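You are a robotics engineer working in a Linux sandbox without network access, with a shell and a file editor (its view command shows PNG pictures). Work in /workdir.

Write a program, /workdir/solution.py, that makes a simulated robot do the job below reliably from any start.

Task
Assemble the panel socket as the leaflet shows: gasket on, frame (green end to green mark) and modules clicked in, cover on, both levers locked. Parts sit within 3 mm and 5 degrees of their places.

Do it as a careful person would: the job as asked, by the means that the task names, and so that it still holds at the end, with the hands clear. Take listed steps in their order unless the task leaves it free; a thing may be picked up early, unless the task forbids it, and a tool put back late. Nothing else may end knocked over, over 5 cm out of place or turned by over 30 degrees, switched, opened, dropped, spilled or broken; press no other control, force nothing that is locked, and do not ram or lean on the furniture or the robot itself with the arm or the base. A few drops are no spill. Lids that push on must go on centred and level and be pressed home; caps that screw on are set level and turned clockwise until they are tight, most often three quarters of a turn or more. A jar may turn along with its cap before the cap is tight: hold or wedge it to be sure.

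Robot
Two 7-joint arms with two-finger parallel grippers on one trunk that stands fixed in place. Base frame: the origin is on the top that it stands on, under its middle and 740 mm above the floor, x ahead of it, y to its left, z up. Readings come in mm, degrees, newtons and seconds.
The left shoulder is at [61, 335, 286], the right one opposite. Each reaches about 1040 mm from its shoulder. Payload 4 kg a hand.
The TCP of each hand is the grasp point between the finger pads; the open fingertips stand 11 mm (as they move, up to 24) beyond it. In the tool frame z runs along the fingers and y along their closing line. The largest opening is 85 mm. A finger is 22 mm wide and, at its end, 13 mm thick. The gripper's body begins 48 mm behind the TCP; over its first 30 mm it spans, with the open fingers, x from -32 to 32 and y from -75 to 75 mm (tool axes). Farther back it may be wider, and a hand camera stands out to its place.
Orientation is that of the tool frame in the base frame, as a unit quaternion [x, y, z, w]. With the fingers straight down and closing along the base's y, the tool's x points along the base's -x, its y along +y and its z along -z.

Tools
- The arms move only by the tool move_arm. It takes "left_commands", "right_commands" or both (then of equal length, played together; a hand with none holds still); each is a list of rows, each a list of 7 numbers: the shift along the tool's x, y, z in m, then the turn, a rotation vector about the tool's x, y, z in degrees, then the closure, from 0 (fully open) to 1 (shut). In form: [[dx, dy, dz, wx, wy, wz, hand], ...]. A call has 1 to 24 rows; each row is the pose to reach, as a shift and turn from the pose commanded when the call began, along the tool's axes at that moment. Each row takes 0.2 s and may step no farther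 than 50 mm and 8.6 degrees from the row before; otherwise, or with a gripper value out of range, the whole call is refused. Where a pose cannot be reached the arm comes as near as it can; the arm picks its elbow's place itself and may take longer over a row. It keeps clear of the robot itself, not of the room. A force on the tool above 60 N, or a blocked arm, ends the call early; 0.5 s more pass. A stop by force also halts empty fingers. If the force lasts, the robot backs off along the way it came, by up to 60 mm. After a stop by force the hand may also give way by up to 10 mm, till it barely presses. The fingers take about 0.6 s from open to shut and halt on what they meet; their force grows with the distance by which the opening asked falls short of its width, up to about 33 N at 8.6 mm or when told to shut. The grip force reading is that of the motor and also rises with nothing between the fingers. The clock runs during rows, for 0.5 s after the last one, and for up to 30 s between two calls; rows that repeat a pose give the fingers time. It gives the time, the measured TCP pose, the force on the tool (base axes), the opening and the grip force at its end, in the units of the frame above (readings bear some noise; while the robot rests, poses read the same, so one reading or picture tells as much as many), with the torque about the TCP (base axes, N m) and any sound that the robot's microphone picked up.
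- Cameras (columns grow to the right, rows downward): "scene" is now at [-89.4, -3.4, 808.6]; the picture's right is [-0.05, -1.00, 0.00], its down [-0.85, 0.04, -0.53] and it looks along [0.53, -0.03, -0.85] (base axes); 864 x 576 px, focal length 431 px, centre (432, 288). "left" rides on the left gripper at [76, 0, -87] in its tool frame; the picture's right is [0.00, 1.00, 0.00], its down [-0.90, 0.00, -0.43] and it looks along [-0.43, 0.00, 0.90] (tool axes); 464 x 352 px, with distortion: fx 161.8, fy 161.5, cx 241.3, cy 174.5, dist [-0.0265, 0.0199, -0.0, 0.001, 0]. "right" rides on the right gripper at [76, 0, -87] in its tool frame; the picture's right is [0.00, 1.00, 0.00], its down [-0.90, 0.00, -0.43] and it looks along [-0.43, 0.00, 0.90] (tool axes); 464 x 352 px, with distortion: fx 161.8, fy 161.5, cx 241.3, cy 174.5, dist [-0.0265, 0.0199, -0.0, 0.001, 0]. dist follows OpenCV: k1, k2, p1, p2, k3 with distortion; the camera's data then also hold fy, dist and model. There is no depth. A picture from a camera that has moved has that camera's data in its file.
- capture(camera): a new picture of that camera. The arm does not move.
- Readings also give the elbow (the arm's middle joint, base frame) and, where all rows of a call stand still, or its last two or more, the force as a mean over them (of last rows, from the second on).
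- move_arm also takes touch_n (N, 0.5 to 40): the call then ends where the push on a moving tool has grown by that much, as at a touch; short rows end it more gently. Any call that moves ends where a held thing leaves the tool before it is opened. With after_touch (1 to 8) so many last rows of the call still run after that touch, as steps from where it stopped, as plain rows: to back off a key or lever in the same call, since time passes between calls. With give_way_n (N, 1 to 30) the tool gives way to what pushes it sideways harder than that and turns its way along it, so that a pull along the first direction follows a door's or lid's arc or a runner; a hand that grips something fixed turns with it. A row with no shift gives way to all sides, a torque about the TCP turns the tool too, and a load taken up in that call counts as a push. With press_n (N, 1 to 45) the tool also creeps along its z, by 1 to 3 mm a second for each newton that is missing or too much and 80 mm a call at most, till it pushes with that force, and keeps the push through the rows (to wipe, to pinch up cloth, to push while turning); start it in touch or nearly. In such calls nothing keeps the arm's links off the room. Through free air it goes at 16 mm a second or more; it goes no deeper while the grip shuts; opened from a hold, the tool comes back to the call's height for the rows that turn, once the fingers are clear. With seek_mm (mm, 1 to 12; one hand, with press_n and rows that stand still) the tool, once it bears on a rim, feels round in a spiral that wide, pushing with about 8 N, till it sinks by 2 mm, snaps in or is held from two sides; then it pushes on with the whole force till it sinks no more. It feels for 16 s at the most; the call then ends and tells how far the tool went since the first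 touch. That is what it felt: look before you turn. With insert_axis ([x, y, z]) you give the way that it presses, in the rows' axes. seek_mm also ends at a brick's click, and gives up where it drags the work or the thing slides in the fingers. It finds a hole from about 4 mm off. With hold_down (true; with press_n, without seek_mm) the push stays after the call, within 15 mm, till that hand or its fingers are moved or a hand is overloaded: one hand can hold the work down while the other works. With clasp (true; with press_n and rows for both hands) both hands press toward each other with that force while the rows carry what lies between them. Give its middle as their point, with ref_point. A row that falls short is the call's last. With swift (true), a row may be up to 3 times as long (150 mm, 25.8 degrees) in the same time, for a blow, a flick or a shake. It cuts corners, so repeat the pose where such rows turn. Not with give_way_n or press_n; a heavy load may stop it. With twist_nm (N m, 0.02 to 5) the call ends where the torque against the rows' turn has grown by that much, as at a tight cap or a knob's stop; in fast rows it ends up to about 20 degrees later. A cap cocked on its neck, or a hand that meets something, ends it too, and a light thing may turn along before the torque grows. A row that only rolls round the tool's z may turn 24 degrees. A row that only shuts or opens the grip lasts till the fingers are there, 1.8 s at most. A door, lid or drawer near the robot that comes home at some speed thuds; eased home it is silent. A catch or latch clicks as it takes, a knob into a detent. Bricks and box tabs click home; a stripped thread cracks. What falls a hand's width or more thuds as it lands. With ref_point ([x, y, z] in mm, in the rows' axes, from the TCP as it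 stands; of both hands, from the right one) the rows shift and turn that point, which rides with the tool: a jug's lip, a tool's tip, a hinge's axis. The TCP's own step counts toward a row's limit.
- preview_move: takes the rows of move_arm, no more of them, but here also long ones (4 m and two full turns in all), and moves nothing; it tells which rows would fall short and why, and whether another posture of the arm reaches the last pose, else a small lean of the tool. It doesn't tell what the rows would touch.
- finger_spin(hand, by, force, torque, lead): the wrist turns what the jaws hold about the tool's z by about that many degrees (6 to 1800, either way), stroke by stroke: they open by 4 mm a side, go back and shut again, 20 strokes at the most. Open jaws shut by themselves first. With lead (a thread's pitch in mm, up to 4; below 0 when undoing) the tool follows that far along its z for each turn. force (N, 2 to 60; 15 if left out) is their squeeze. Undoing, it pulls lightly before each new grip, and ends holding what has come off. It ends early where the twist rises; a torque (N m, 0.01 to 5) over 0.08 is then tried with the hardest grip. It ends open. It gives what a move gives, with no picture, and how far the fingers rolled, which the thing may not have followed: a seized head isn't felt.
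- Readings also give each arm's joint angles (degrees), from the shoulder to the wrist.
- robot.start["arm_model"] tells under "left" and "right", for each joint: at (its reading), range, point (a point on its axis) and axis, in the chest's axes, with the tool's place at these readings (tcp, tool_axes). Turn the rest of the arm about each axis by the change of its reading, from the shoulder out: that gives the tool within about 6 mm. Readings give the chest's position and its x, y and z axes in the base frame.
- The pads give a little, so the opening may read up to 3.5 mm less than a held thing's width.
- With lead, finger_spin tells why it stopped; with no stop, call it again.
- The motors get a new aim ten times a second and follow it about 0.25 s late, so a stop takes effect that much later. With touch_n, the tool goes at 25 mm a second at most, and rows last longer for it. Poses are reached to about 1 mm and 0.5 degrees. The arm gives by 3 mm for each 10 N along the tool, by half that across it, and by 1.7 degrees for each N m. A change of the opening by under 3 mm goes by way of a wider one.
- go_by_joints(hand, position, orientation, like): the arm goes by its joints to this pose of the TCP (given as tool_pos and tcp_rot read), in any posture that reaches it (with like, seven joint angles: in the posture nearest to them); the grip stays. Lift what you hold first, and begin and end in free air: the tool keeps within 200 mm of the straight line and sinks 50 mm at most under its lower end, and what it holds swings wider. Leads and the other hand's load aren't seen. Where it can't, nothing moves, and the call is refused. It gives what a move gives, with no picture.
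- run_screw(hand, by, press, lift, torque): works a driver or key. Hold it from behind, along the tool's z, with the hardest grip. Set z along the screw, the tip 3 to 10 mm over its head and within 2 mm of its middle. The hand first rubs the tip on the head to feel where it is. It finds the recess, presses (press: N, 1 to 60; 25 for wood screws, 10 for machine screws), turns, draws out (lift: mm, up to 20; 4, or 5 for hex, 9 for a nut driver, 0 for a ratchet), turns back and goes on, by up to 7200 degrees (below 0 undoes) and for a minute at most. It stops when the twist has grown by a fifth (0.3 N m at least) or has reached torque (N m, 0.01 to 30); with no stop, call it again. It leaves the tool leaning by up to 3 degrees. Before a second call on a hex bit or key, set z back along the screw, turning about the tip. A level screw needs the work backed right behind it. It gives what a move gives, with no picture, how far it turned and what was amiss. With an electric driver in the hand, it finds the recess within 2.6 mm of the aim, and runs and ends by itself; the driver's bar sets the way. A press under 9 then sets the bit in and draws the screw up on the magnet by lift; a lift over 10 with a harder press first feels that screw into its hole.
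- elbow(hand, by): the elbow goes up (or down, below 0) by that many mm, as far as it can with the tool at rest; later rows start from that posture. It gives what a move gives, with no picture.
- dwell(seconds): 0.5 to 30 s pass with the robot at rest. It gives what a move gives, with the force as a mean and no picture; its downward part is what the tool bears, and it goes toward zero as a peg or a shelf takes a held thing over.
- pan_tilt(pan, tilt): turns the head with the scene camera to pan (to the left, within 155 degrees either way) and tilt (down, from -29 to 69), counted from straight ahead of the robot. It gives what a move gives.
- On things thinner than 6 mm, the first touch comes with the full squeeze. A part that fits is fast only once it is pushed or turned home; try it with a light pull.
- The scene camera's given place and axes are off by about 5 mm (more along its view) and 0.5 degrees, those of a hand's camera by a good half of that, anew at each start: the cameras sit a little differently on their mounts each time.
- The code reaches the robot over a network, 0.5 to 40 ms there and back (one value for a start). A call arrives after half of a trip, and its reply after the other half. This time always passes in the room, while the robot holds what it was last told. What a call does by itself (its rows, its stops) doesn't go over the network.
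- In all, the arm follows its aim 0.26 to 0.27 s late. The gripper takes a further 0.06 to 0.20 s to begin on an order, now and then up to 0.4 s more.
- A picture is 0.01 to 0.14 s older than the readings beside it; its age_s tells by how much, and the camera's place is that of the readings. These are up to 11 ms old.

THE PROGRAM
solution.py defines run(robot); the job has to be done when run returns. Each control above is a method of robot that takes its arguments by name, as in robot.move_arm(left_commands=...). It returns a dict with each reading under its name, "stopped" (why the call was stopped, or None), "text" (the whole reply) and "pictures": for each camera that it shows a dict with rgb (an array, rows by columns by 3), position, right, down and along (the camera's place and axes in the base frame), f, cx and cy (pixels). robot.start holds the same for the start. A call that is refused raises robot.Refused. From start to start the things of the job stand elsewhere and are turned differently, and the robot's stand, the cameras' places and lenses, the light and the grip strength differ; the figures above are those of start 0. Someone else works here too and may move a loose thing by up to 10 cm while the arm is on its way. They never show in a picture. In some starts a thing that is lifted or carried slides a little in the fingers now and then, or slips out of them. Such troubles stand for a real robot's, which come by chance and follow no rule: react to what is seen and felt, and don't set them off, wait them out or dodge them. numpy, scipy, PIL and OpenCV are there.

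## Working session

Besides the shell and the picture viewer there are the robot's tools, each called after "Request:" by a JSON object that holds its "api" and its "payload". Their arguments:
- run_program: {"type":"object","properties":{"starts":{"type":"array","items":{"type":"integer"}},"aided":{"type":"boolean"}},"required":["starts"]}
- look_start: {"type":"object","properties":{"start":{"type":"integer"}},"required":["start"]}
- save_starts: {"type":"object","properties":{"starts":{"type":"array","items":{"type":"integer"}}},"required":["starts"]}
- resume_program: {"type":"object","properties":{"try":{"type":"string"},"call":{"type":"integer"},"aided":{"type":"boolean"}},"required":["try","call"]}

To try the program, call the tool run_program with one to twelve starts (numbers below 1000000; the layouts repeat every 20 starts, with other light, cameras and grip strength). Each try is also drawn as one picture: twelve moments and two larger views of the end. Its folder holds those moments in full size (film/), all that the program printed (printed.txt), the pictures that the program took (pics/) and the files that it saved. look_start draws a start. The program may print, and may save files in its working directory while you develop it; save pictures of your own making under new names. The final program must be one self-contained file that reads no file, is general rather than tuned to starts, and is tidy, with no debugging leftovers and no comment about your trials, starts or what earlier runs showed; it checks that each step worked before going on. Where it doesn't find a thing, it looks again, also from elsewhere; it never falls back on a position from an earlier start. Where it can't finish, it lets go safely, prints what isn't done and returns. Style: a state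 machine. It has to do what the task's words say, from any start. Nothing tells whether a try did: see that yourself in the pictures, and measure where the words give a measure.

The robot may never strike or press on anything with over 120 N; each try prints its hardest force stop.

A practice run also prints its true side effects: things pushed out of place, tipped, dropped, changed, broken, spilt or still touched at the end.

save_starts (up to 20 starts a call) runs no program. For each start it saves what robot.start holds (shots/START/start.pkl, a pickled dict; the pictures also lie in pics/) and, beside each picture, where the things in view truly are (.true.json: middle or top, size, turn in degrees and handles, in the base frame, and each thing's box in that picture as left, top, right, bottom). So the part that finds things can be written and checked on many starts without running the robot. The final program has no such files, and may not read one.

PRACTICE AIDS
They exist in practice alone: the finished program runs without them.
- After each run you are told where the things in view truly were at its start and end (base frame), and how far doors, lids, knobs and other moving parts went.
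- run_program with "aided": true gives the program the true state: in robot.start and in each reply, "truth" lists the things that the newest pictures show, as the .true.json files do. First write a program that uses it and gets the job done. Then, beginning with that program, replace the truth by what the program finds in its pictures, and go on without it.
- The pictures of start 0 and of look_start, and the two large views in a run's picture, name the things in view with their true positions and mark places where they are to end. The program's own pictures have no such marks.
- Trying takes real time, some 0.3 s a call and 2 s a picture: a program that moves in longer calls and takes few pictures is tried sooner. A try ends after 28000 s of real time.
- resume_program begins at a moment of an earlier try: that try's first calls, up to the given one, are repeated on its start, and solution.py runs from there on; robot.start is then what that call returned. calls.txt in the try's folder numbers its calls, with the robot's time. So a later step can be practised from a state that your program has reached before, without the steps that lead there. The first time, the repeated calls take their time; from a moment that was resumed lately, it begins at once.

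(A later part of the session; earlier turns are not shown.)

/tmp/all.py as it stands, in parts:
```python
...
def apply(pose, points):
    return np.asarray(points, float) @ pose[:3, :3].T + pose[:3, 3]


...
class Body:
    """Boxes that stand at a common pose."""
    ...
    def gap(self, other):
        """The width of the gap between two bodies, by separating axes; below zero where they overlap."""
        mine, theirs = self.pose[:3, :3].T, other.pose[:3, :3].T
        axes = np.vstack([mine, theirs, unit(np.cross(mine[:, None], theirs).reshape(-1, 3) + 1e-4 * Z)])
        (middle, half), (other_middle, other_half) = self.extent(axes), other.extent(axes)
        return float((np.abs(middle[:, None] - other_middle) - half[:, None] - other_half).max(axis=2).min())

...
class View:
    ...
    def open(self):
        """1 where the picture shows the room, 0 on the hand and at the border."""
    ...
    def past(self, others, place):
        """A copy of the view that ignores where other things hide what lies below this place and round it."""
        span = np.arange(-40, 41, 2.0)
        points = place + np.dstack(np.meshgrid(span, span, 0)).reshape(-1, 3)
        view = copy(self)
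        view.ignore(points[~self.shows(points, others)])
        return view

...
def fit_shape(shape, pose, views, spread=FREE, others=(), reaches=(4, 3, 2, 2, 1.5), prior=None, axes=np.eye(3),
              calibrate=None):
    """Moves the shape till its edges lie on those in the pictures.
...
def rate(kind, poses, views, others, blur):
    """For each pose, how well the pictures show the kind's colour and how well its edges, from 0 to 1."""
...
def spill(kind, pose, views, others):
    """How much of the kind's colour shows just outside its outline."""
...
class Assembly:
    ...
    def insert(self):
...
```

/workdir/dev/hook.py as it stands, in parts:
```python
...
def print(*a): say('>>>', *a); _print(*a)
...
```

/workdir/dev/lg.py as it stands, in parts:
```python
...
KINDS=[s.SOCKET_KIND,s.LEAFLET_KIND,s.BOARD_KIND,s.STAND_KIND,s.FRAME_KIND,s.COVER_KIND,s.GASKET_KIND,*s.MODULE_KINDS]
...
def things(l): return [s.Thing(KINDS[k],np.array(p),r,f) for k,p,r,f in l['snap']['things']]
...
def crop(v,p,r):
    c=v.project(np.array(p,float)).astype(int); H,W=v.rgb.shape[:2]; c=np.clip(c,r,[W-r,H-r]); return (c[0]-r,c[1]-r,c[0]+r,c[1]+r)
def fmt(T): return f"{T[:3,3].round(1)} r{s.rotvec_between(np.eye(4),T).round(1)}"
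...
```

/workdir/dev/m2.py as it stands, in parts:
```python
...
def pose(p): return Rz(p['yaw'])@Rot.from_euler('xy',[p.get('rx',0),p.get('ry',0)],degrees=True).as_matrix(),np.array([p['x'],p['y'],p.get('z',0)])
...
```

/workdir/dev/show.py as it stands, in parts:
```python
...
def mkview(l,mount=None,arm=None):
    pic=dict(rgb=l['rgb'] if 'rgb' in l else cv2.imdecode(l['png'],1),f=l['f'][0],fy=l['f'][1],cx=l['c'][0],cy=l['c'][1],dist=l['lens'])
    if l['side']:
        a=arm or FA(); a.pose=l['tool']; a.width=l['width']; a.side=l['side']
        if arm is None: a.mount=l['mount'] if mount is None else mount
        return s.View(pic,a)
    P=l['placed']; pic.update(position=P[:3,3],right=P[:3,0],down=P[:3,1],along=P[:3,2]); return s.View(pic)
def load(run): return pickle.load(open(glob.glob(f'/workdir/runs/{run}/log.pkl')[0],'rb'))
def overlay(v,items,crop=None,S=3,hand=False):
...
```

```bash
cd /workdir && cat /tmp/ne.log; python3 - <<'E'
import sys; sys.path.insert(0,'dev')
from lg import *
D=pickle.load(open('/tmp/near.pkl','rb')); B=pickle.load(open('/tmp/new13.pkl','rb'))
rows=[]
for i,b in B.items():
    o=D[i]
    if b[0] and b[0][0]['d']<20 and b[0][0]['r']<.53: r=b[0][0]; rows.append((int(o['run'].split('start')[1])%20,o['run'],o['calls'],o['tag'],KINDS[o['kind']].colour,round(r['r'],2),round(float(r['d']),1),r['tilt'],o['target'].round().tolist()))
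for r in sorted(rows): print(*r)
E
grep -h "look \(gasket\|frame\|cover\)" runs/0[345]*/dev.txt /dev/null | awk '{for(i=1;i<=NF;i++) if($i=="look"){print $(i+1),$(i+2)}}' | sort -k2 -n | head -12 | tr '\n' ';'
```

```text
595 2066.6935267448425
0 027_start40 325 look purple 0.45 0.4 0 [441.0, -168.0, 18.0]
1 027_start41 332 look purple 0.49 0.4 0 [180.0, 29.0, 16.0]
1 030_start61 751 search purple 0.46 0.7 0 [333.0, 41.0, 17.0]
2 044_start122 316 look purple 0.52 0.5 0 [578.0, 47.0, 18.0]
2 046_start122 323 look purple 0.52 0.3 0 [577.0, 47.0, 17.0]
3 028_start43 455 look purple 0.51 0.4 0 [453.0, -188.0, 18.0]
3 030_start63 95 survey white 0.45 1.1 90 [565.0, -2.0, 9.0]
4 030_start64 811 look purple 0.52 0.9 0 [370.0, -123.0, 19.0]
4 030_start64 859 look purple 0.49 16.1 44 [371.0, 54.0, 98.0]
4 030_start64 885 look purple 0.3 12.6 44 [376.0, 58.0, 77.0]
4 030_start64 927 search purple 0.35 5.6 44 [368.0, 55.0, 92.0]
5 026_start25 383 look blue 0.5 0.1 0 [535.0, -206.0, 17.0]
5 026_start25 602 look purple 0.46 0.2 0 [668.0, -16.0, 17.0]
5 030_start65 424 look blue 0.52 0.3 0 [535.0, -207.0, 17.0]
5 030_start65 481 search blue 0.5 0.4 0 [534.0, -188.0, 17.0]
5 030_start65 549 look purple 0.49 0.6 0 [666.0, -18.0, 17.0]
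5 030_start65 586 look purple 0.44 8.3 7 [512.0, -17.0, 98.0]
6 026_start26 271 search orange 0.27 4.2 79 [619.0, -106.0, 23.0]
6 026_start26 435 look orange 0.53 2.4 90 [353.0, -70.0, 13.0]
6 026_start26 665 search white 0.53 0.6 90 [478.0, -224.0, 7.0]
6 026_start26 750 look purple 0.52 0.4 0 [564.0, 84.0, 18.0]
6 031_start66 411 search orange 0.41 2.3 90 [319.0, -50.0, 15.0]
6 031_start66 577 search white 0.31 0.2 180 [483.0, -305.0, 17.0]
6 031_start66 667 look white 0.28 9.9 90 [442.0, -195.0, 15.0]
6 031_start66 711 search white 0.24 2.4 90 [447.0, -191.0, 16.0]
6 031_start66 974 look white 0.52 0.7 90 [354.0, -70.0, 7.0]
6 031_start66 1070 look purple 0.5 0.4 0 [563.0, 89.0, 17.0]
7 028_start47 257 look blue 0.43 0.2 0 [630.0, -168.0, 23.0]
7 031_start67 566 look blue 0.29 0.2 0 [628.0, -171.0, 23.0]
7 031_start67 600 search blue 0.41 0.2 0 [629.0, -170.0, 23.0]
8 031_start68 526 look purple 0.51 0.7 0 [396.0, -139.0, 17.0]
8 032_start68 657 look purple 0.52 0.3 0 [397.0, -137.0, 15.0]
8 050_start148 362 look purple 0.52 0.5 0 [397.0, -138.0, 16.0]
9 026_start29 384 search orange 0.48 2.3 90 [500.0, -71.0, 15.0]
9 027_start49 368 look white 0.43 0.6 0 [524.0, -33.0, 16.0]
9 050_start149 645 look purple 0.51 0.7 0 [315.0, -90.0, 19.0]
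9 052_start189 665 look white 0.39 0.5 0 [526.0, -31.0, 17.0]
9 052_start189 790 search purple 0.46 0.3 0 [360.0, -36.0, 16.0]
10 031_start70 1213 look purple 0.48 1.3 0 [180.0, -95.0, 24.0]
10 033_start70 377 search white 0.43 3.1 90 [342.0, 8.0, 15.0]
10 033_start70 423 look white 0.49 1.0 180 [123.0, -124.0, 17.0]
10 033_start70 464 look white 0.43 9.4 90 [123.0, -123.0, 18.0]
10 033_start70 503 search white 0.31 3.0 90 [126.0, -123.0, 15.0]
10 033_start70 874 look white 0.34 2.2 90 [123.0, -124.0, 19.0]
10 033_start70 913 search white 0.21 2.5 90 [126.0, -123.0, 15.0]
10 033_start70 973 look white 0.48 3.5 180 [123.0, -122.0, 19.0]
10 033_start70 1001 look white 0.53 0.6 180 [119.0, -123.0, 15.0]
10 033_start70 1053 look white 0.29 3.0 90 [196.0, -18.0, 14.0]
10 033_start70 1096 search white 0.29 2.5 90 [197.0, -20.0, 17.0]
10 035_start90 776 look purple 0.49 1.3 14 [373.0, -158.0, 18.0]
13 028_start53 318 look purple 0.49 0.2 0 [583.0, -149.0, 17.0]
13 032_start73 507 look purple 0.5 0.3 0 [583.0, -150.0, 16.0]
13 032_start73 561 search purple 0.27 6.7 90 [491.0, -1.0, 93.0]
14 032_start74 691 look purple 0.53 0.6 0 [602.0, -110.0, 17.0]
14 032_start74 717 look purple 0.51 0.4 0 [460.0, -177.0, 17.0]
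14 032_start74 837 look purple 0.48 0.8 0 [584.0, -337.0, 19.0]
14 033_start74 665 look blue 0.49 0.2 0 [584.0, -336.0, 20.0]
14 033_start74 836 look purple 0.51 0.4 0 [602.0, -108.0, 17.0]
15 032_start75 1056 look purple 0.49 0.4 0 [625.0, -108.0, 17.0]
15 032_start75 1301 look purple 0.51 2.7 90 [583.0, -406.0, 16.0]
15 032_start75 1346 look purple 0.48 0.5 0 [426.0, -139.0, 18.0]
16 033_start76 429 look purple 0.53 0.3 0 [412.0, -188.0, 16.0]
17 027_start57 363 look purple 0.52 0.3 0 [534.0, -290.0, 18.0]
18 035_start78 1158 look purple 0.52 0.8 0 [530.0, -283.0, 17.0]
19 027_start59 317 look purple 0.51 0.5 0 [398.0, 23.0, 16.0]
19 052_start159 153 search blue 0.42 0.8 0 [383.0, 114.0, 17.0]
19 052_start159 210 search blue 0.5 0.6 0 [383.0, 115.0, 17.0]
19 052_start159 513 look purple 0.48 0.3 0 [397.0, 23.0, 16.0]
frame 0.36;frame 0.41;gasket 0.42;gasket 0.43;cover 0.44;frame 0.45;frame 0.45;gasket 0.45;gasket 0.45;frame 0.46;gasket 0.47;frame 0.48;
```

Request:
{"api": "run_program", "payload": {"starts": [167,168,170,171,172,173,174,175]}}

```text
start 167: the simulator could not run this start; take another

start 168: the program ran to its end; ended at 720 s after 483 calls; force stops 0; side effects: none; picture: runs/054_start168/film.png
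truly, at the start (base frame, mm): gasket middle [467.0, 130.0, 17.0], turned 117.0 degrees; socket cover middle [281.0, 42.0, 27.0], turned -56.0 degrees; module frame middle [432.0, 8.0, 26.0], turned 93.0 degrees; orange power module middle [800.0, -273.0, 17.0], turned 115.0 degrees; white signal module middle [501.0, -110.0, 17.0], turned 36.0 degrees; blue air module middle [483.0, -159.0, 17.0], turned 41.0 degrees; white signal module middle [624.0, 6.0, 17.0], turned -97.0 degrees; purple data module middle [397.0, -138.0, 17.0], turned 29.0 degrees; yellow brake module middle [665.0, -87.0, 17.0], turned -162.0 degrees; right locking lever middle [478.0, 16.0, 52.0], turned to 45.0 degrees (shut 0.0, open 45.0); ribbed parts board middle [391.0, 92.0, 7.0], turned 117.0 degrees; leaflet middle [253.0, -249.0, 133.0], turned 136.0 degrees; left locking lever middle [582.0, -87.0, 52.0], turned to 45.0 degrees (shut 0.0, open 45.0); module stand middle [675.0, -223.0, 6.0], turned 135.0 degrees
truly, at the end (base frame, mm): gasket middle [530.0, -35.0, 65.0], turned -45.0 degrees; socket cover middle [530.0, -35.0, 88.0], turned 135.0 degrees; module frame middle [529.0, -34.0, 75.0], turned 135.0 degrees; orange power module middle [561.0, -66.0, 84.0], turned 135.0 degrees; white signal module middle [549.0, -54.0, 84.0], turned -45.0 degrees; blue air module middle [537.0, -42.0, 84.0], turned 135.0 degrees; white signal module middle [524.0, -29.0, 84.0], turned -45.0 degrees; purple data module middle [512.0, -17.0, 84.0], turned -45.0 degrees; yellow brake module middle [499.0, -4.0, 84.0], turned -45.0 degrees
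truly, parts that move: right locking lever turns from 0 (shut) to 45 (open) degrees: 45 at the start, -0 to 45 on the way, -0 at the end; left locking lever turns from 0 (shut) to 45 (open) degrees: 45 at the start, -0 to 45 on the way, -0 at the end
The socket is assembled.

start 170: the program ran to its end; ended at 765 s after 475 calls; force stops 0; side effects: none; picture: runs/054_start170/film.png
truly, at the start (base frame, mm): gasket middle [711.0, 138.0, 17.0], turned 67.0 degrees; socket cover middle [522.0, 90.0, 21.0], turned 176.0 degrees; module frame middle [668.0, 266.0, 14.0], turned -157.0 degrees; orange power module middle [345.0, 39.0, 17.0], turned 108.0 degrees; white signal module middle [292.0, -41.0, 17.0], turned 32.0 degrees; blue air module middle [151.0, 12.0, 17.0], turned 33.0 degrees; white signal module middle [584.0, -66.0, 17.0], turned -86.0 degrees; purple data module middle [373.0, -157.0, 20.0], turned 112.0 degrees; yellow brake module middle [235.0, -304.0, 17.0], turned 41.0 degrees; leaflet middle [317.0, 264.0, 133.0], turned 56.0 degrees; right locking lever middle [511.0, 16.0, 52.0], turned to 45.0 degrees (shut 0.0, open 45.0); left locking lever middle [408.0, -87.0, 52.0], turned to 45.0 degrees (shut 0.0, open 45.0); module stand middle [265.0, -168.0, 6.0], turned 45.0 degrees; ribbed parts board middle [632.0, 171.0, 7.0], turned 67.0 degrees
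truly, at the end (base frame, mm): gasket middle [460.0, -36.0, 65.0], turned 45.0 degrees; socket cover middle [459.0, -36.0, 88.0], turned 45.0 degrees
truly, parts that move: right locking lever turns from 0 (shut) to 45 (open) degrees: 45 at the start, -0 to 45 on the way, -0 at the end; left locking lever turns from 0 (shut) to 45 (open) degrees: 45 at the start, -0 to 45 on the way, -0 at the end
The socket is assembled.

start 171: the program ran to its end; ended at 666 s after 438 calls; force stops 0; side effects: none; picture: runs/054_start171/film.png
truly, at the start (base frame, mm): gasket middle [272.0, 256.0, 17.0], turned 145.0 degrees; socket cover middle [303.0, -8.0, 21.0], turned 81.0 degrees; module frame middle [455.0, 168.0, 18.0], turned -122.0 degrees; orange power module middle [401.0, -108.0, 17.0], turned -23.0 degrees; white signal module middle [585.0, 1.0, 17.0], turned 11.0 degrees; blue air module middle [466.0, -131.0, 17.0], turned 32.0 degrees; white signal module middle [663.0, -56.0, 17.0], turned -31.0 degrees; purple data module middle [502.0, -97.0, 17.0], turned 103.0 degrees; yellow brake module middle [514.0, -313.0, 17.0], turned 86.0 degrees; left locking lever middle [511.0, -17.0, 52.0], turned to 45.0 degrees (shut 0.0, open 45.0); right locking lever middle [408.0, 87.0, 52.0], turned to 45.0 degrees (shut 0.0, open 45.0); leaflet middle [285.0, -306.0, 133.0], turned 133.0 degrees; module stand middle [605.0, -152.0, 6.0], turned 135.0 degrees; ribbed parts board middle [223.0, 186.0, 7.0], turned 145.0 degrees
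truly, at the end (base frame, mm): gasket middle [460.0, 36.0, 65.0], turned 135.0 degrees; socket cover middle [460.0, 35.0, 88.0], turned 135.0 degrees; module frame middle [459.0, 36.0, 75.0], turned 135.0 degrees; orange power module middle [491.0, 4.0, 84.0], turned -45.0 degrees; white signal module middle [453.0, 42.0, 84.0], turned 135.0 degrees; blue air module middle [466.0, 29.0, 84.0], turned 135.0 degrees; purple data module middle [441.0, 54.0, 84.0], turned 136.0 degrees; yellow brake module middle [428.0, 66.0, 84.0], turned 135.0 degrees; connector hood middle [494.0, -719.0, 28.0], turned 140.0 degrees
truly, parts that move: left locking lever turns from 0 (shut) to 45 (open) degrees: 45 at the start, -0 to 45 on the way, 0 at the end; right locking lever turns from 0 (shut) to 45 (open) degrees: 45 at the start, -0 to 45 on the way, 0 at the end
The socket is assembled.

start 172: the program ran to its end; ended at 1596 s after 936 calls; force stops 0; side effects: none; picture: runs/054_start172/film.png
truly, at the start (base frame, mm): gasket middle [720.0, 114.0, 17.0], turned 39.0 degrees; socket cover middle [640.0, 339.0, 23.0], turned 15.0 degrees; module frame middle [668.0, 181.0, 25.0], turned 39.0 degrees; orange power module middle [259.0, -25.0, 17.0], turned -64.0 degrees; white signal module middle [466.0, 189.0, 17.0], turned 128.0 degrees; blue air module middle [396.0, -225.0, 17.0], turned -148.0 degrees; white signal module middle [231.0, -87.0, 17.0], turned -164.0 degrees; purple data module middle [416.0, -32.0, 17.0], turned -126.0 degrees; yellow brake module middle [489.0, 111.0, 17.0], turned 177.0 degrees; leaflet middle [319.0, 321.0, 133.0], turned 50.0 degrees; left locking lever middle [478.0, -17.0, 52.0],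 turned to 45.0 degrees (shut 0.0, open 45.0); module stand middle [343.0, -110.0, 6.0], turned 45.0 degrees; right locking lever middle [582.0, 87.0, 52.0], turned to 45.0 degrees (shut 0.0, open 45.0); ribbed parts board middle [667.0, 180.0, 7.0], turned 39.0 degrees
truly, at the end (base frame, mm): gasket middle [531.0, 35.0, 65.0], turned 45.0 degrees; socket cover middle [531.0, 36.0, 88.0], turned 45.0 degrees
truly, parts that move: left locking lever turns from 0 (shut) to 45 (open) degrees: 45 at the start, -0 to 45 on the way, 0.2 at the end; right locking lever turns from 0 (shut) to 45 (open) degrees: 45 at the start, -0 to 45 on the way, -0 at the end
insert: the left arm was stopped on its way
recover: the frame has been dropped
search: the frame isn't found
search: the frame isn't found
search: the frame isn't found
search: the frame isn't found
grasp: the frame has left the fingers
recover: the frame has been dropped
look: the cover is no longer where it was
The socket is assembled.

start 173: the program ran to its end; ended at 682 s after 479 calls; force stops 0; side effects: none; picture: runs/054_start173/film.png
truly, at the start (base frame, mm): gasket middle [388.0, 202.0, 17.0], turned 127.0 degrees; socket cover middle [439.0, -69.0, 28.0], turned -75.0 degrees; module frame middle [257.0, 169.0, 21.0], turned -142.0 degrees; orange power module middle [524.0, -197.0, 17.0], turned -45.0 degrees; white signal module middle [424.0, 60.0, 17.0], turned -80.0 degrees; blue air module middle [657.0, -13.0, 17.0], turned -147.0 degrees; white signal module middle [743.0, -335.0, 17.0], turned 31.0 degrees; purple data module middle [584.0, -150.0, 17.0], turned -167.0 degrees; yellow brake module middle [622.0, -355.0, 17.0], turned -33.0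 degrees; leaflet middle [338.0, -293.0, 133.0], turned 143.0 degrees; left locking lever middle [582.0, -87.0, 52.0], turned to 45.0 degrees (shut 0.0, open 45.0); right locking lever middle [478.0, 16.0, 52.0], turned to 44.2 degrees (shut 0.0, open 45.0); ribbed parts board middle [320.0, 151.0, 7.0], turned 127.0 degrees; module stand middle [675.0, -223.0, 6.0], turned 135.0 degrees
truly, at the end (base frame, mm): gasket middle [530.0, -35.0, 65.0], turned -45.0 degrees; socket cover middle [530.0, -35.0, 88.0], turned -45.0 degrees; module frame middle [529.0, -34.0, 75.0], turned 135.0 degrees; orange power module middle [561.0, -66.0, 84.0], turned -45.0 degrees; white signal module middle [549.0, -54.0, 84.0], turned -45.0 degrees; blue air module middle [537.0, -42.0, 84.0], turned 135.0 degrees; white signal module middle [524.0, -29.0, 84.0], turned -45.0 degrees; purple data module middle [512.0, -17.0, 84.0], turned -45.0 degrees; yellow brake module middle [499.0, -4.0, 84.0], turned -45.0 degrees
truly, parts that move: left locking lever turns from 0 (shut) to 45 (open) degrees: 45 at the start, -0 to 45 on the way, -0 at the end; right locking lever turns from 0 (shut) to 45 (open) degrees: 44.2 at the start, -0 to 44.5 on the way, -0 at the end
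The socket is assembled.

start 174: the program ran to its end; ended at 744 s after 491 calls; force stops 0; side effects: none; picture: runs/054_start174/film.png
truly, at the start (base frame, mm): gasket middle [376.0, 149.0, 17.0], turned 139.0 degrees; socket cover middle [249.0, 78.0, 33.0], turned -82.0 degrees; module frame middle [433.0, -51.0, 18.0], turned -66.0 degrees; orange power module middle [358.0, -123.0, 17.0], turned -144.0 degrees; white signal module middle [496.0, -190.0, 17.0], turned 140.0 degrees; blue air module middle [519.0, -238.0, 17.0], turned -172.0 degrees; white signal module middle [522.0, -139.0, 17.0], turned 104.0 degrees; purple data module middle [603.0, -108.0, 17.0], turned -80.0 degrees; yellow brake module middle [578.0, -159.0, 17.0], turned -143.0 degrees; right locking lever middle [478.0, 16.0, 52.0], turned to 45.0 degrees (shut 0.0, open 45.0); ribbed parts board middle [320.0, 85.0, 7.0], turned 139.0 degrees; left locking lever middle [582.0, -87.0, 52.0], turned to 45.0 degrees (shut 0.0, open 45.0); leaflet middle [219.0, -209.0, 133.0], turned 130.0 degrees; module stand middle [675.0, -223.0, 6.0], turned 135.0 degrees
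truly, at the end (base frame, mm): gasket middle [530.0, -35.0, 65.0], turned 135.0 degrees; socket cover middle [530.0, -35.0, 88.0], turned 135.0 degrees; module frame middle [529.0, -34.0, 75.0], turned 135.0 degrees; orange power module middle [561.0, -66.0, 84.0], turned -45.0 degrees; white signal module middle [549.0, -54.0, 84.0], turned 135.0 degrees; blue air module middle [537.0, -42.0, 84.0], turned 135.0 degrees; white signal module middle [524.0, -29.0, 84.0], turned 135.0 degrees; purple data module middle [512.0, -17.0, 84.0], turned 135.0 degrees; yellow brake module middle [499.0, -4.0, 84.0], turned -45.0 degrees
truly, parts that move: right locking lever turns from 0 (shut) to 45 (open) degrees: 45 at the start, -0 to 45 on the way, 0 at the end; left locking lever turns from 0 (shut) to 45 (open) degrees: 45 at the start, -0 to 45 on the way, -0 at the end
The socket is assembled.

start 175: the program ran to its end; ended at 834 s after 547 calls; force stops 0; side effects: none; picture: runs/054_start175/film.png
truly, at the start (base frame, mm): gasket middle [334.0, 163.0, 17.0], turned 143.0 degrees; socket cover middle [276.0, -1.0, 33.0], turned -31.0 degrees; module frame middle [187.0, 110.0, 15.0], turned -108.0 degrees; orange power module middle [805.0, -190.0, 17.0], turned 105.0 degrees; white signal module middle [405.0, -32.0, 17.0], turned 51.0 degrees; blue air module middle [616.0, -181.0, 7.0], turned 97.0 degrees; white signal module middle [552.0, -196.0, 17.0], turned -39.0 degrees; purple data module middle [625.0, -109.0, 17.0], turned -31.0 degrees; yellow brake module middle [502.0, -180.0, 17.0], turned -117.0 degrees; right locking lever middle [478.0, 16.0, 52.0], turned to 45.0 degrees (shut 0.0, open 45.0);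 ribbed parts board middle [283.0, 95.0, 7.0], turned 143.0 degrees; left locking lever middle [582.0, -87.0, 52.0], turned to 45.0 degrees (shut 0.0, open 45.0); leaflet middle [243.0, -258.0, 133.0], turned 132.0 degrees; module stand middle [667.0, -258.0, 6.0], turned 116.0 degrees
truly, at the end (base frame, mm): gasket middle [530.0, -35.0, 65.0], turned -45.0 degrees; socket cover middle [531.0, -35.0, 88.0], turned -45.0 degrees; module frame middle [529.0, -34.0, 75.0], turned 135.0 degrees; orange power module middle [562.0, -66.0, 84.0], turned 135.0 degrees; white signal module middle [524.0, -29.0, 84.0], turned 135.0 degrees; blue air module middle [537.0, -42.0, 84.0], turned -45.0 degrees; white signal module middle [549.0, -54.0, 84.0], turned -45.0 degrees; yellow brake module middle [499.0, -4.0, 84.0], turned -45.0 degrees
truly, parts that move: right locking lever turns from 0 (shut) to 45 (open) degrees: 45 at the start, -0 to 45 on the way, 0 at the end; left locking lever turns from 0 (shut) to 45 (open) degrees: 45 at the start, -0 to 45 on the way, 0 at the end
The socket is assembled.
```

```bash
cd /workdir; cat > dev/k5.py <<'E'
from lg import *
D=pickle.load(open('/tmp/near.pkl','rb')); B=pickle.load(open('/tmp/new13.pkl','rb')); tiles=[]
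for i,o in enumerate(D):
    if o['run'] in('028_start47','031_start67') and KINDS[o['kind']].colour=='blue' and B[i][0] and B[i][0][0]['d']<3:
        K=KINDS[o['kind']]; T=things(o['G'][0]); V=[mkview(g) for g in o['G']]; P=B[i][0][0]['pose']; m=s.apply(P,K.shape.middle)
        O=[s.ROBOT]+[t.body for j,t in enumerate(T) if j!=o['part']]; Vm=[v.past(O,m+[0,0,17]) for v in V]
        f=s.fit_shape(K.shape,P,V,s.LEVEL,O,reaches=(3,2,2,1.5)); gap=min(s.Body(K.shape.shell,f.pose).gap(b) for b in O)
        print(o['run'],o['calls'],fmt(P),'sup',round(f.support,2),'enc',round(f.enclosure,2),'col',s.rate(K,f.pose[None],Vm,O,.8)[0].round(2).tolist(),'spill',round(s.spill(K,f.pose,V,O),2),'gap',round(gap,1),'r',round(B[i][0][0]['r'],2))
        for v in V[:2]: tiles.append(overlay(v,[(K.shape,f.pose)],crop(v,m,30),S=5))
while len(tiles)%4: tiles.append(tiles[0]*0)
cv2.imwrite('/tmp/a.png',np.vstack([np.hstack(tiles[i:i+4]) for i in range(0,len(tiles),4)])[...,::-1])
E
python3 dev/k5.py; python3 dev/ver.py /tmp/v.png 053_start159:460:177:45 053_start179:460:177:45 053_start209:460:35:135 053_start163:460:35:135 054_start170:460:-35:45 054_start172:530:36:45
```

```text
028_start47 257 [ 629.1 -169.8    6. ] r[-0.  -0.  55.4] sup 0.71 enc 1.0 col [0.8] spill 0.0 gap -6.0 r 0.43
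031_start67 566 [ 628.8 -170.     6. ] r[-0.  -0.  55.7] sup 0.6 enc 0.81 col [0.79] spill 0.0 gap -6.0 r 0.29
031_start67 600 [ 629.2 -170.     6. ] r[-0.  -0.  55.2] sup 0.65 enc 1.0 col [0.83] spill 0.0 gap -6.0 r 0.41
```

View /tmp/a.png

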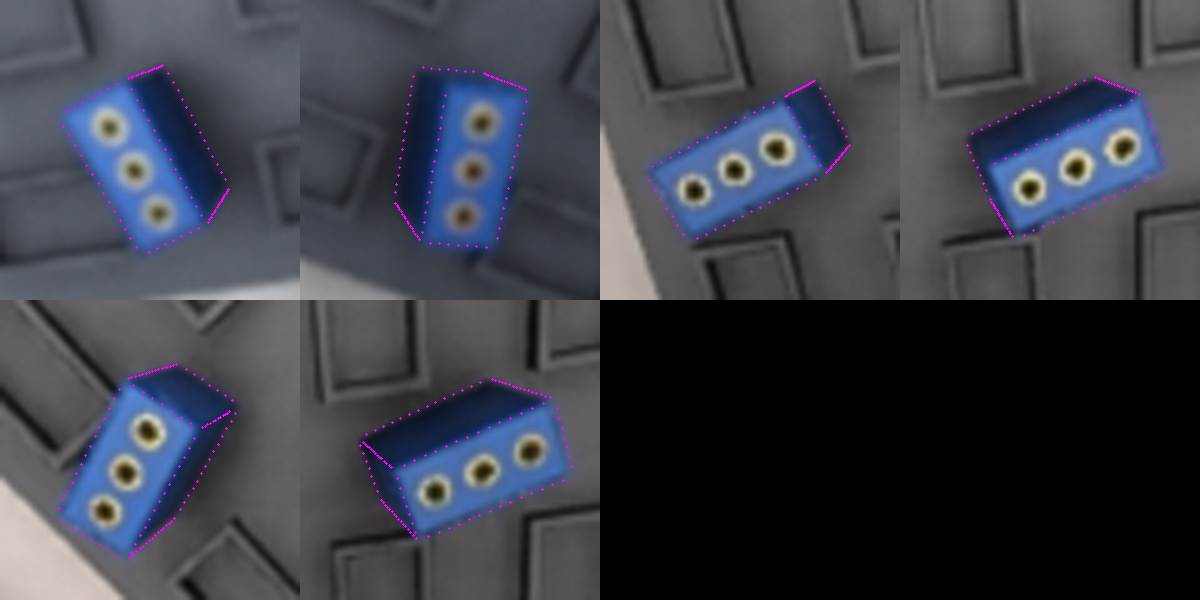

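View /tmp/v.png

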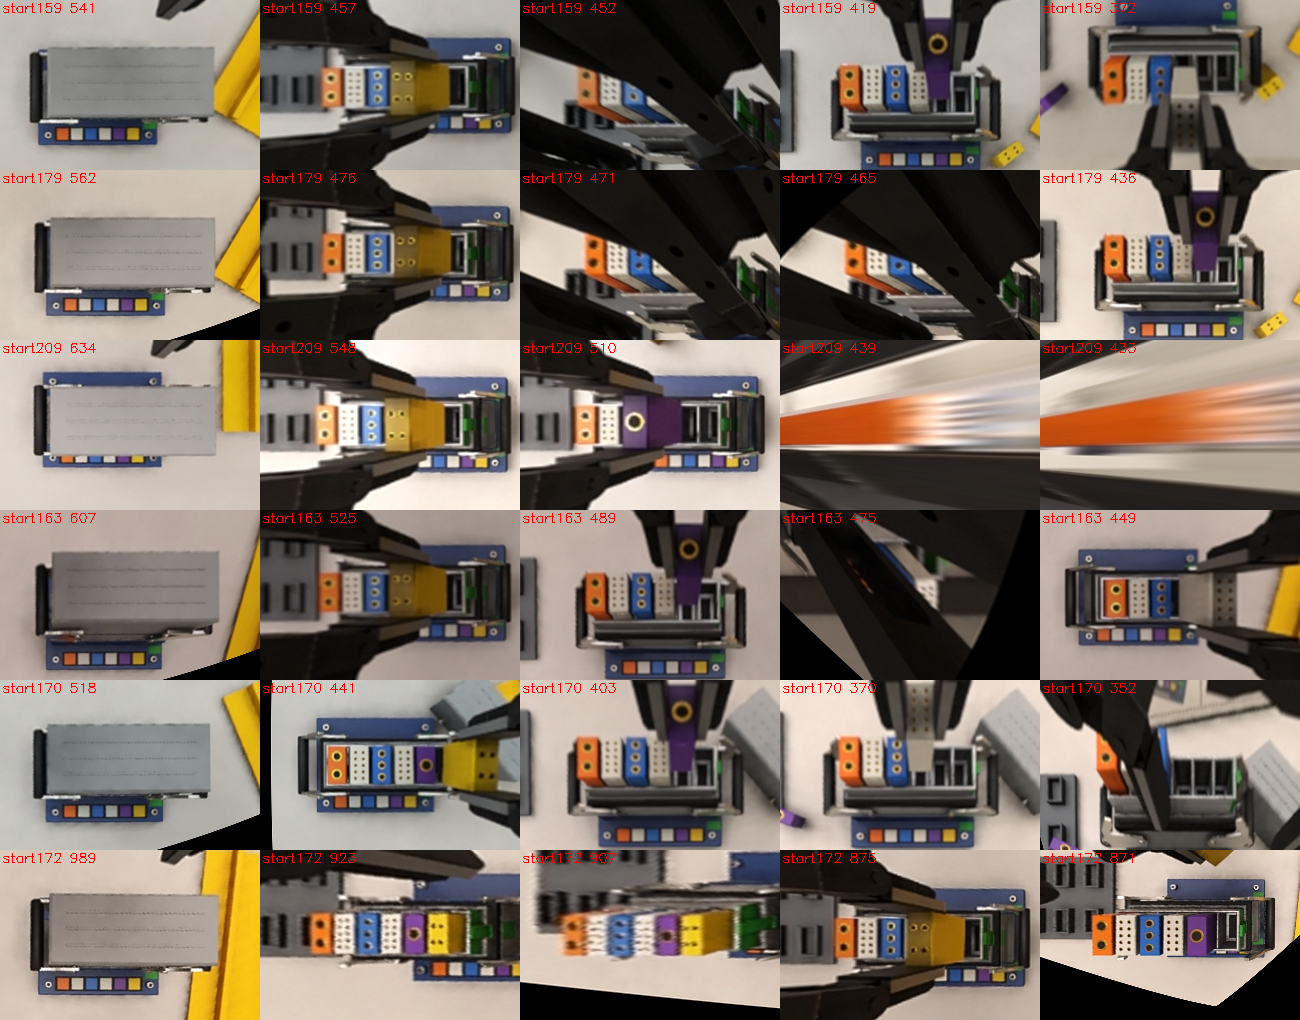

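```bash
cd /workdir; cmp solution.py runs/054_start168/solution.py && echo same; wc solution.py; ls runs | tail -20
```

```text
same
  2159  13288 108059 solution.py
051_start160
051_start161
051_start189
052_start159
052_start189
053_start159
053_start162
053_start163
053_start164
053_start165
053_start166
053_start179
053_start209
054_start168
054_start170
054_start171
054_start172
054_start173
054_start174
054_start175
```

Request:
{"api": "run_program", "payload": {"starts": [187,176,177,178,180,181,207,227]}}

```text
start 187: the program ran to its end; ended at 965 s after 599 calls; force stops 0; side effects: none; picture: runs/055_start187/film.png
truly, at the start (base frame, mm): gasket middle [423.0, 155.0, 17.0], turned 121.0 degrees; socket cover middle [411.0, -62.0, 28.0], turned -110.0 degrees; module frame middle [355.0, 135.0, 25.0], turned -71.0 degrees; orange power module middle [770.0, -336.0, 17.0], turned 96.0 degrees; white signal module middle [591.0, 14.0, 17.0], turned 59.0 degrees; blue air module middle [629.0, -170.0, 23.0], turned -125.0 degrees; white signal module middle [479.0, -150.0, 17.0], turned -98.0 degrees; purple data module middle [367.0, -185.0, 17.0], turned -78.0 degrees; yellow brake module middle [551.0, -270.0, 17.0], turned 47.0 degrees; right locking lever middle [478.0, 16.0, 52.0], turned to 45.0 degrees (shut 0.0, open 45.0); leaflet middle [274.0, -294.0, 133.0], turned 133.0 degrees; ribbed parts board middle [351.0, 111.0, 7.0], turned 121.0 degrees; left locking lever middle [582.0, -87.0, 52.0], turned to 45.0 degrees (shut 0.0, open 45.0)
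truly, at the end (base frame, mm): gasket middle [531.0, -35.0, 65.0], turned -45.0 degrees; socket cover middle [530.0, -35.0, 88.0], turned 135.0 degrees; module frame middle [529.0, -34.0, 75.0], turned 135.0 degrees; orange power module middle [561.0, -66.0, 84.0], turned 135.0 degrees; white signal module middle [549.0, -54.0, 84.0], turned -45.0 degrees; blue air module middle [537.0, -42.0, 84.0], turned -45.0 degrees; white signal module middle [524.0, -29.0, 84.0], turned -45.0 degrees; purple data module middle [512.0, -17.0, 84.0], turned -45.0 degrees; yellow brake module middle [499.0, -4.0, 84.0], turned 135.0 degrees
truly, parts that move: right locking lever turns from 0 (shut) to 45 (open) degrees: 45 at the start, -0 to 45 on the way, 0 at the end; left locking lever turns from 0 (shut) to 45 (open) degrees: 45 at the start, -0 to 45 on the way, -0 at the end
insert: the gasket has left the fingers
recover: the gasket has been dropped
recover: the right arm was stopped on its way
insert: the right arm was stopped on its way
recover: the yellow module has been dropped
The socket is assembled.

start 176: the program ran to its end; ended at 1111 s after 694 calls; force stops 0; side effects: none; picture: runs/055_start176/film.png
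truly, at the start (base frame, mm): gasket middle [381.0, 133.0, 17.0], turned 133.0 degrees; socket cover middle [453.0, -60.0, 27.0], turned 126.0 degrees; module frame middle [282.0, 119.0, 22.0], turned -23.0 degrees; orange power module middle [446.0, -225.0, 17.0], turned 30.0 degrees; white signal module middle [550.0, -154.0, 17.0], turned -52.0 degrees; blue air module middle [761.0, -299.0, 17.0], turned -96.0 degrees; white signal module middle [546.0, 100.0, 17.0], turned 54.0 degrees; purple data module middle [412.0, -190.0, 17.0], turned -70.0 degrees; yellow brake module middle [705.0, -112.0, 17.0], turned 7.0 degrees; right locking lever middle [478.0, 16.0, 52.0], turned to 45.0 degrees (shut 0.0, open 45.0); ribbed parts board middle [319.0, 75.0, 7.0], turned 133.0 degrees; leaflet middle [305.0, -314.0, 133.0], turned 135.0 degrees; left locking lever middle [582.0, -87.0, 52.0], turned to 45.0 degrees (shut 0.0, open 45.0); module stand middle [675.0, -223.0, 6.0], turned 135.0 degrees
truly, at the end (base frame, mm): gasket middle [530.0, -35.0, 65.0], turned 135.0 degrees; socket cover middle [530.0, -35.0, 88.0], turned 135.0 degrees; module frame middle [529.0, -34.0, 75.0], turned 135.0 degrees; orange power module middle [561.0, -66.0, 84.0], turned -45.0 degrees; white signal module middle [524.0, -29.0, 84.0], turned -45.0 degrees; blue air module middle [537.0, -42.0, 84.0], turned -45.0 degrees; white signal module middle [549.0, -54.0, 84.0], turned -45.0 degrees; purple data module middle [512.0, -17.0, 84.0], turned -45.0 degrees; yellow brake module middle [499.0, -4.0, 84.0], turned -45.0 degrees
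truly, parts that move: right locking lever turns from 0 (shut) to 45 (open) degrees: 45 at the start, -0 to 45 on the way, 0 at the end; left locking lever turns from 0 (shut) to 45 (open) degrees: 45 at the start, -0 to 45 on the way, -0 at the end
insert: the right arm was stopped on its way
recover: the gasket has been dropped
insert: the right arm was stopped on its way
recover: the yellow module has been dropped
The socket is assembled.

start 177: the program ran to its end; ended at 681 s after 436 calls; force stops 0; side effects: none; picture: runs/055_start177/film.png
truly, at the start (base frame, mm): gasket middle [357.0, 193.0, 17.0], turned 137.0 degrees; socket cover middle [382.0, -37.0, 21.0], turned -110.0 degrees; module frame middle [266.0, 173.0, 23.0], turned 150.0 degrees; orange power module middle [545.0, -386.0, 17.0], turned -66.0 degrees; white signal module middle [658.0, -28.0, 17.0], turned 30.0 degrees; blue air module middle [733.0, -324.0, 17.0], turned 53.0 degrees; white signal module middle [598.0, 21.0, 17.0], turned -24.0 degrees; purple data module middle [534.0, -292.0, 17.0], turned 117.0 degrees; yellow brake module middle [438.0, -148.0, 17.0], turned -176.0 degrees; left locking lever middle [582.0, -87.0, 52.0], turned to 45.0 degrees (shut 0.0, open 45.0); right locking lever middle [478.0, 16.0, 52.0], turned to 45.0 degrees (shut 0.0, open 45.0); leaflet middle [222.0, -239.0, 133.0], turned 134.0 degrees; ribbed parts board middle [299.0, 131.0, 7.0], turned 137.0 degrees; module stand middle [675.0, -223.0, 6.0], turned 135.0 degrees
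truly, at the end (base frame, mm): gasket middle [530.0, -35.0, 65.0], turned -45.0 degrees; socket cover middle [530.0, -35.0, 88.0], turned 135.0 degrees; module frame middle [529.0, -34.0, 75.0], turned 135.0 degrees; orange power module middle [562.0, -66.0, 84.0], turned -45.0 degrees; white signal module middle [524.0, -29.0, 84.0], turned -45.0 degrees; blue air module middle [537.0, -42.0, 84.0], turned 135.0 degrees; white signal module middle [549.0, -54.0, 84.0], turned -45.0 degrees; purple data module middle [512.0, -17.0, 84.0], turned 135.0 degrees; yellow brake module middle [499.0, -4.0, 84.0], turned -45.0 degrees
truly, parts that move: left locking lever turns from 0 (shut) to 45 (open) degrees: 45 at the start, -0 to 45 on the way, 0 at the end; right locking lever turns from 0 (shut) to 45 (open) degrees: 45 at the start, -0 to 45 on the way, 0 at the end
The socket is assembled.

start 178: the program ran to its end; ended at 740 s after 499 calls; force stops 0; side effects: none; picture: runs/055_start178/film.png
truly, at the start (base frame, mm): gasket middle [278.0, 213.0, 17.0], turned 141.0 degrees; socket cover middle [298.0, -6.0, 21.0], turned 14.0 degrees; module frame middle [172.0, 115.0, 22.0], turned -121.0 degrees; orange power module middle [361.0, -74.0, 17.0], turned 114.0 degrees; white signal module middle [753.0, -202.0, 17.0], turned 118.0 degrees; blue air module middle [361.0, -129.0, 17.0], turned 128.0 degrees; white signal module middle [461.0, -76.0, 17.0], turned 133.0 degrees; purple data module middle [517.0, -78.0, 17.0], turned -148.0 degrees; yellow brake module middle [553.0, -22.0, 17.0], turned 40.0 degrees; right locking lever middle [408.0, 87.0, 52.0], turned to 45.0 degrees (shut 0.0, open 45.0); leaflet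 middle [227.0, -240.0, 133.0], turned 132.0 degrees; left locking lever middle [511.0, -16.0, 52.0], turned to 45.0 degrees (shut 0.0, open 45.0); module stand middle [605.0, -152.0, 6.0], turned 135.0 degrees; ribbed parts board middle [224.0, 147.0, 7.0], turned 141.0 degrees
truly, at the end (base frame, mm): gasket middle [460.0, 35.0, 65.0], turned 135.0 degrees; socket cover middle [460.0, 35.0, 88.0], turned 135.0 degrees; module frame middle [459.0, 36.0, 75.0], turned 135.0 degrees; orange power module middle [491.0, 4.0, 84.0], turned 135.0 degrees; white signal module middle [478.0, 17.0, 84.0], turned 135.0 degrees; blue air module middle [466.0, 29.0, 84.0], turned 135.0 degrees; white signal module middle [453.0, 42.0, 84.0], turned 135.0 degrees; purple data module middle [441.0, 54.0, 84.0], turned -45.0 degrees; yellow brake module middle [429.0, 66.0, 84.0], turned -45.0 degrees; connector hood middle [494.0, -719.0, 28.0], turned 140.0 degrees
truly, parts that move: right locking lever turns from 0 (shut) to 45 (open) degrees: 45 at the start, -0 to 45 on the way, -0 at the end; left locking lever turns from 0 (shut) to 45 (open) degrees: 45 at the start, -0 to 45 on the way, -0 at the end
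The socket is assembled.

start 180: the program ran to its end; ended at 744 s after 461 calls; force stops 0; side effects: none; picture: runs/055_start180/film.png
truly, at the start (base frame, mm): gasket middle [708.0, 126.0, 17.0], turned 70.0 degrees; socket cover middle [589.0, 178.0, 31.0], turned 150.0 degrees; module frame middle [412.0, 131.0, 11.0], turned 118.0 degrees; orange power module middle [319.0, -18.0, 17.0], turned -146.0 degrees; white signal module middle [375.0, -233.0, 17.0], turned -140.0 degrees; blue air module middle [247.0, 36.0, 17.0], turned -89.0 degrees; white signal module middle [504.0, 56.0, 17.0], turned 135.0 degrees; purple data module middle [440.0, -167.0, 17.0], turned -130.0 degrees; yellow brake module middle [157.0, -214.0, 17.0], turned -170.0 degrees; left locking lever middle [408.0, -87.0, 52.0], turned to 45.0 degrees (shut 0.0, open 45.0); leaflet middle [224.0, 241.0, 133.0], turned 48.0 degrees; right locking lever middle [511.0, 16.0, 52.0], turned to 45.0 degrees (shut 0.0, open 45.0); module stand middle [272.0, -180.0, 6.0], turned 45.0 degrees
truly, at the end (base frame, mm): socket cover middle [460.0, -35.0, 88.0], turned 45.0 degrees
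truly, parts that move: left locking lever turns from 0 (shut) to 45 (open) degrees: 45 at the start, -0 to 45 on the way, 0 at the end; right locking lever turns from 0 (shut) to 45 (open) degrees: 45 at the start, -0 to 45 on the way, 0 at the end
The socket is assembled.

start 181: the program ran to its end; ended at 708 s after 460 calls; force stops 0; side effects: none; picture: runs/055_start181/film.png
truly, at the start (base frame, mm): gasket middle [711.0, 214.0, 17.0], turned 45.0 degrees; socket cover middle [590.0, 334.0, 35.0], turned 45.0 degrees; module frame middle [651.0, 275.0, 25.0], turned 45.0 degrees; orange power module middle [279.0, 73.0, 17.0], turned -141.0 degrees; white signal module middle [524.0, 143.0, 17.0], turned -31.0 degrees; blue air module middle [222.0, -27.0, 17.0], turned 8.0 degrees; white signal module middle [405.0, 162.0, 17.0], turned 147.0 degrees; purple data module middle [179.0, 30.0, 17.0], turned 155.0 degrees; yellow brake module middle [694.0, 89.0, 17.0], turned -8.0 degrees; leaflet middle [335.0, 354.0, 133.0], turned 51.0 degrees; left locking lever middle [478.0, -17.0, 52.0], turned to 45.0 degrees (shut 0.0, open 45.0); module stand middle [343.0, -110.0, 6.0], turned 45.0 degrees; ribbed parts board middle [650.0, 274.0, 7.0], turned 45.0 degrees; right locking lever middle [582.0, 87.0, 52.0], turned to 45.0 degrees (shut 0.0, open 45.0)
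truly, at the end (base frame, mm): gasket middle [530.0, 35.0, 65.0], turned 45.0 degrees; socket cover middle [531.0, 36.0, 88.0], turned 45.0 degrees
truly, parts that move: left locking lever turns from 0 (shut) to 45 (open) degrees: 45 at the start, -0 to 45 on the way, -0 at the end; right locking lever turns from 0 (shut) to 45 (open) degrees: 45 at the start, -0 to 45 on the way, -0 at the end
The socket is assembled.

start 207: the program ran to its end; ended at 730 s after 475 calls; force stops 0; side effects: none; picture: runs/055_start207/film.png
truly, at the start (base frame, mm): gasket middle [423.0, 155.0, 17.0], turned 121.0 degrees; socket cover middle [411.0, -62.0, 28.0], turned -110.0 degrees; module frame middle [355.0, 135.0, 25.0], turned -71.0 degrees; orange power module middle [770.0, -336.0, 17.0], turned 96.0 degrees; white signal module middle [591.0, 14.0, 17.0], turned 59.0 degrees; blue air module middle [629.0, -170.0, 23.0], turned -125.0 degrees; white signal module middle [479.0, -150.0, 17.0], turned -98.0 degrees; purple data module middle [367.0, -185.0, 17.0], turned -78.0 degrees; yellow brake module middle [551.0, -270.0, 17.0], turned 47.0 degrees; left locking lever middle [582.0, -87.0, 52.0], turned to 45.0 degrees (shut 0.0, open 45.0); leaflet middle [274.0, -294.0, 133.0], turned 133.0 degrees; right locking lever middle [478.0, 16.0, 52.0], turned to 45.0 degrees (shut 0.0, open 45.0); module stand middle [646.0, -197.0, 6.0], turned 129.0 degrees; ribbed parts board middle [351.0, 111.0, 7.0], turned 121.0 degrees
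truly, at the end (base frame, mm): gasket middle [530.0, -35.0, 65.0], turned -45.0 degrees; socket cover middle [531.0, -36.0, 88.0], turned 135.0 degrees; module frame middle [529.0, -34.0, 75.0], turned 135.0 degrees; orange power module middle [561.0, -66.0, 84.0], turned 135.0 degrees; white signal module middle [524.0, -29.0, 84.0], turned -45.0 degrees; blue air module middle [537.0, -42.0, 84.0], turned 135.0 degrees; white signal module middle [549.0, -54.0, 84.0], turned -45.0 degrees; purple data module middle [512.0, -17.0, 84.0], turned -45.0 degrees; yellow brake module middle [499.0, -4.0, 84.0], turned 135.0 degrees
truly, parts that move: left locking lever turns from 0 (shut) to 45 (open) degrees: 45 at the start, -0 to 45 on the way, 0 at the end; right locking lever turns from 0 (shut) to 45 (open) degrees: 45 at the start, -0 to 45 on the way, -0 at the end
The socket is assembled.

start 227: the program ran to its end; ended at 1155 s after 751 calls; force stops 0; side effects: none; picture: runs/055_start227/film.png
truly, at the start (base frame, mm): gasket middle [423.0, 155.0, 17.0], turned 121.0 degrees; socket cover middle [411.0, -62.0, 28.0], turned -110.0 degrees; module frame middle [355.0, 135.0, 25.0], turned -71.0 degrees; orange power module middle [770.0, -336.0, 17.0], turned 96.0 degrees; white signal module middle [591.0, 14.0, 17.0], turned 59.0 degrees; blue air module middle [629.0, -170.0, 23.0], turned -125.0 degrees; white signal module middle [479.0, -150.0, 17.0], turned -98.0 degrees; purple data module middle [367.0, -185.0, 17.0], turned -78.0 degrees; yellow brake module middle [551.0, -270.0, 17.0], turned 47.0 degrees; leaflet middle [274.0, -294.0, 133.0], turned 133.0 degrees; right locking lever middle [478.0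, 16.0, 52.0], turned to 45.0 degrees (shut 0.0, open 45.0); ribbed parts board middle [351.0, 111.0, 7.0], turned 121.0 degrees; left locking lever middle [582.0, -87.0, 52.0], turned to 45.0 degrees (shut 0.0, open 45.0); module stand middle [646.0, -197.0, 6.0], turned 129.0 degrees
truly, at the end (base frame, mm): socket cover middle [530.0, -35.0, 88.0], turned 135.0 degrees
truly, parts that move: right locking lever turns from 0 (shut) to 45 (open) degrees: 45 at the start, -0 to 45 on the way, -0 at the end; left locking lever turns from 0 (shut) to 45 (open) degrees: 45 at the start, -0 to 45 on the way, -0 at the end
insert: the right arm was stopped on its way
recover: the white module has been dropped
grasp: the white module isn't under the hand
The socket is assembled.
```

```bash
cd /workdir; for s in 187 176 227; do echo "== $s"; cat runs/055_start$s/printed.txt; ls runs/055_start$s; grep -n -i -E "left the|stopped|thud" runs/055_start$s/calls.txt | head -20; done; head -5 runs/055_start187/calls.txt; ls runs/055_start187/film
```

```text
== 187
insert: the gasket has left the fingers
recover: the gasket has been dropped
recover: the right arm was stopped on its way
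insert: the right arm was stopped on its way
recover: the yellow module has been dropped
The socket is assembled.
calls.txt
film
film.png
pics
printed.txt
solution.py
== 176
insert: the right arm was stopped on its way
recover: the gasket has been dropped
insert: the right arm was stopped on its way
recover: the yellow module has been dropped
The socket is assembled.
calls.txt
film
film.png
pics
printed.txt
solution.py
== 227
insert: the right arm was stopped on its way
recover: the white module has been dropped
grasp: the white module isn't under the hand
The socket is assembled.
calls.txt
film
film.png
pics
printed.txt
solution.py
1 1.7 s move_arm
2 2.6 s move_arm
3 6.7 s go_by_joints
4 10.3 s go_by_joints
5 11.4 s pan_tilt
00_0s.png
01_21s.png
02_63s.png
03_88s.png
04_133s.png
05_190s.png
06_302s.png
07_391s.png
08_538s.png
09_664s.png
10_883s.png
11_965s.png
```

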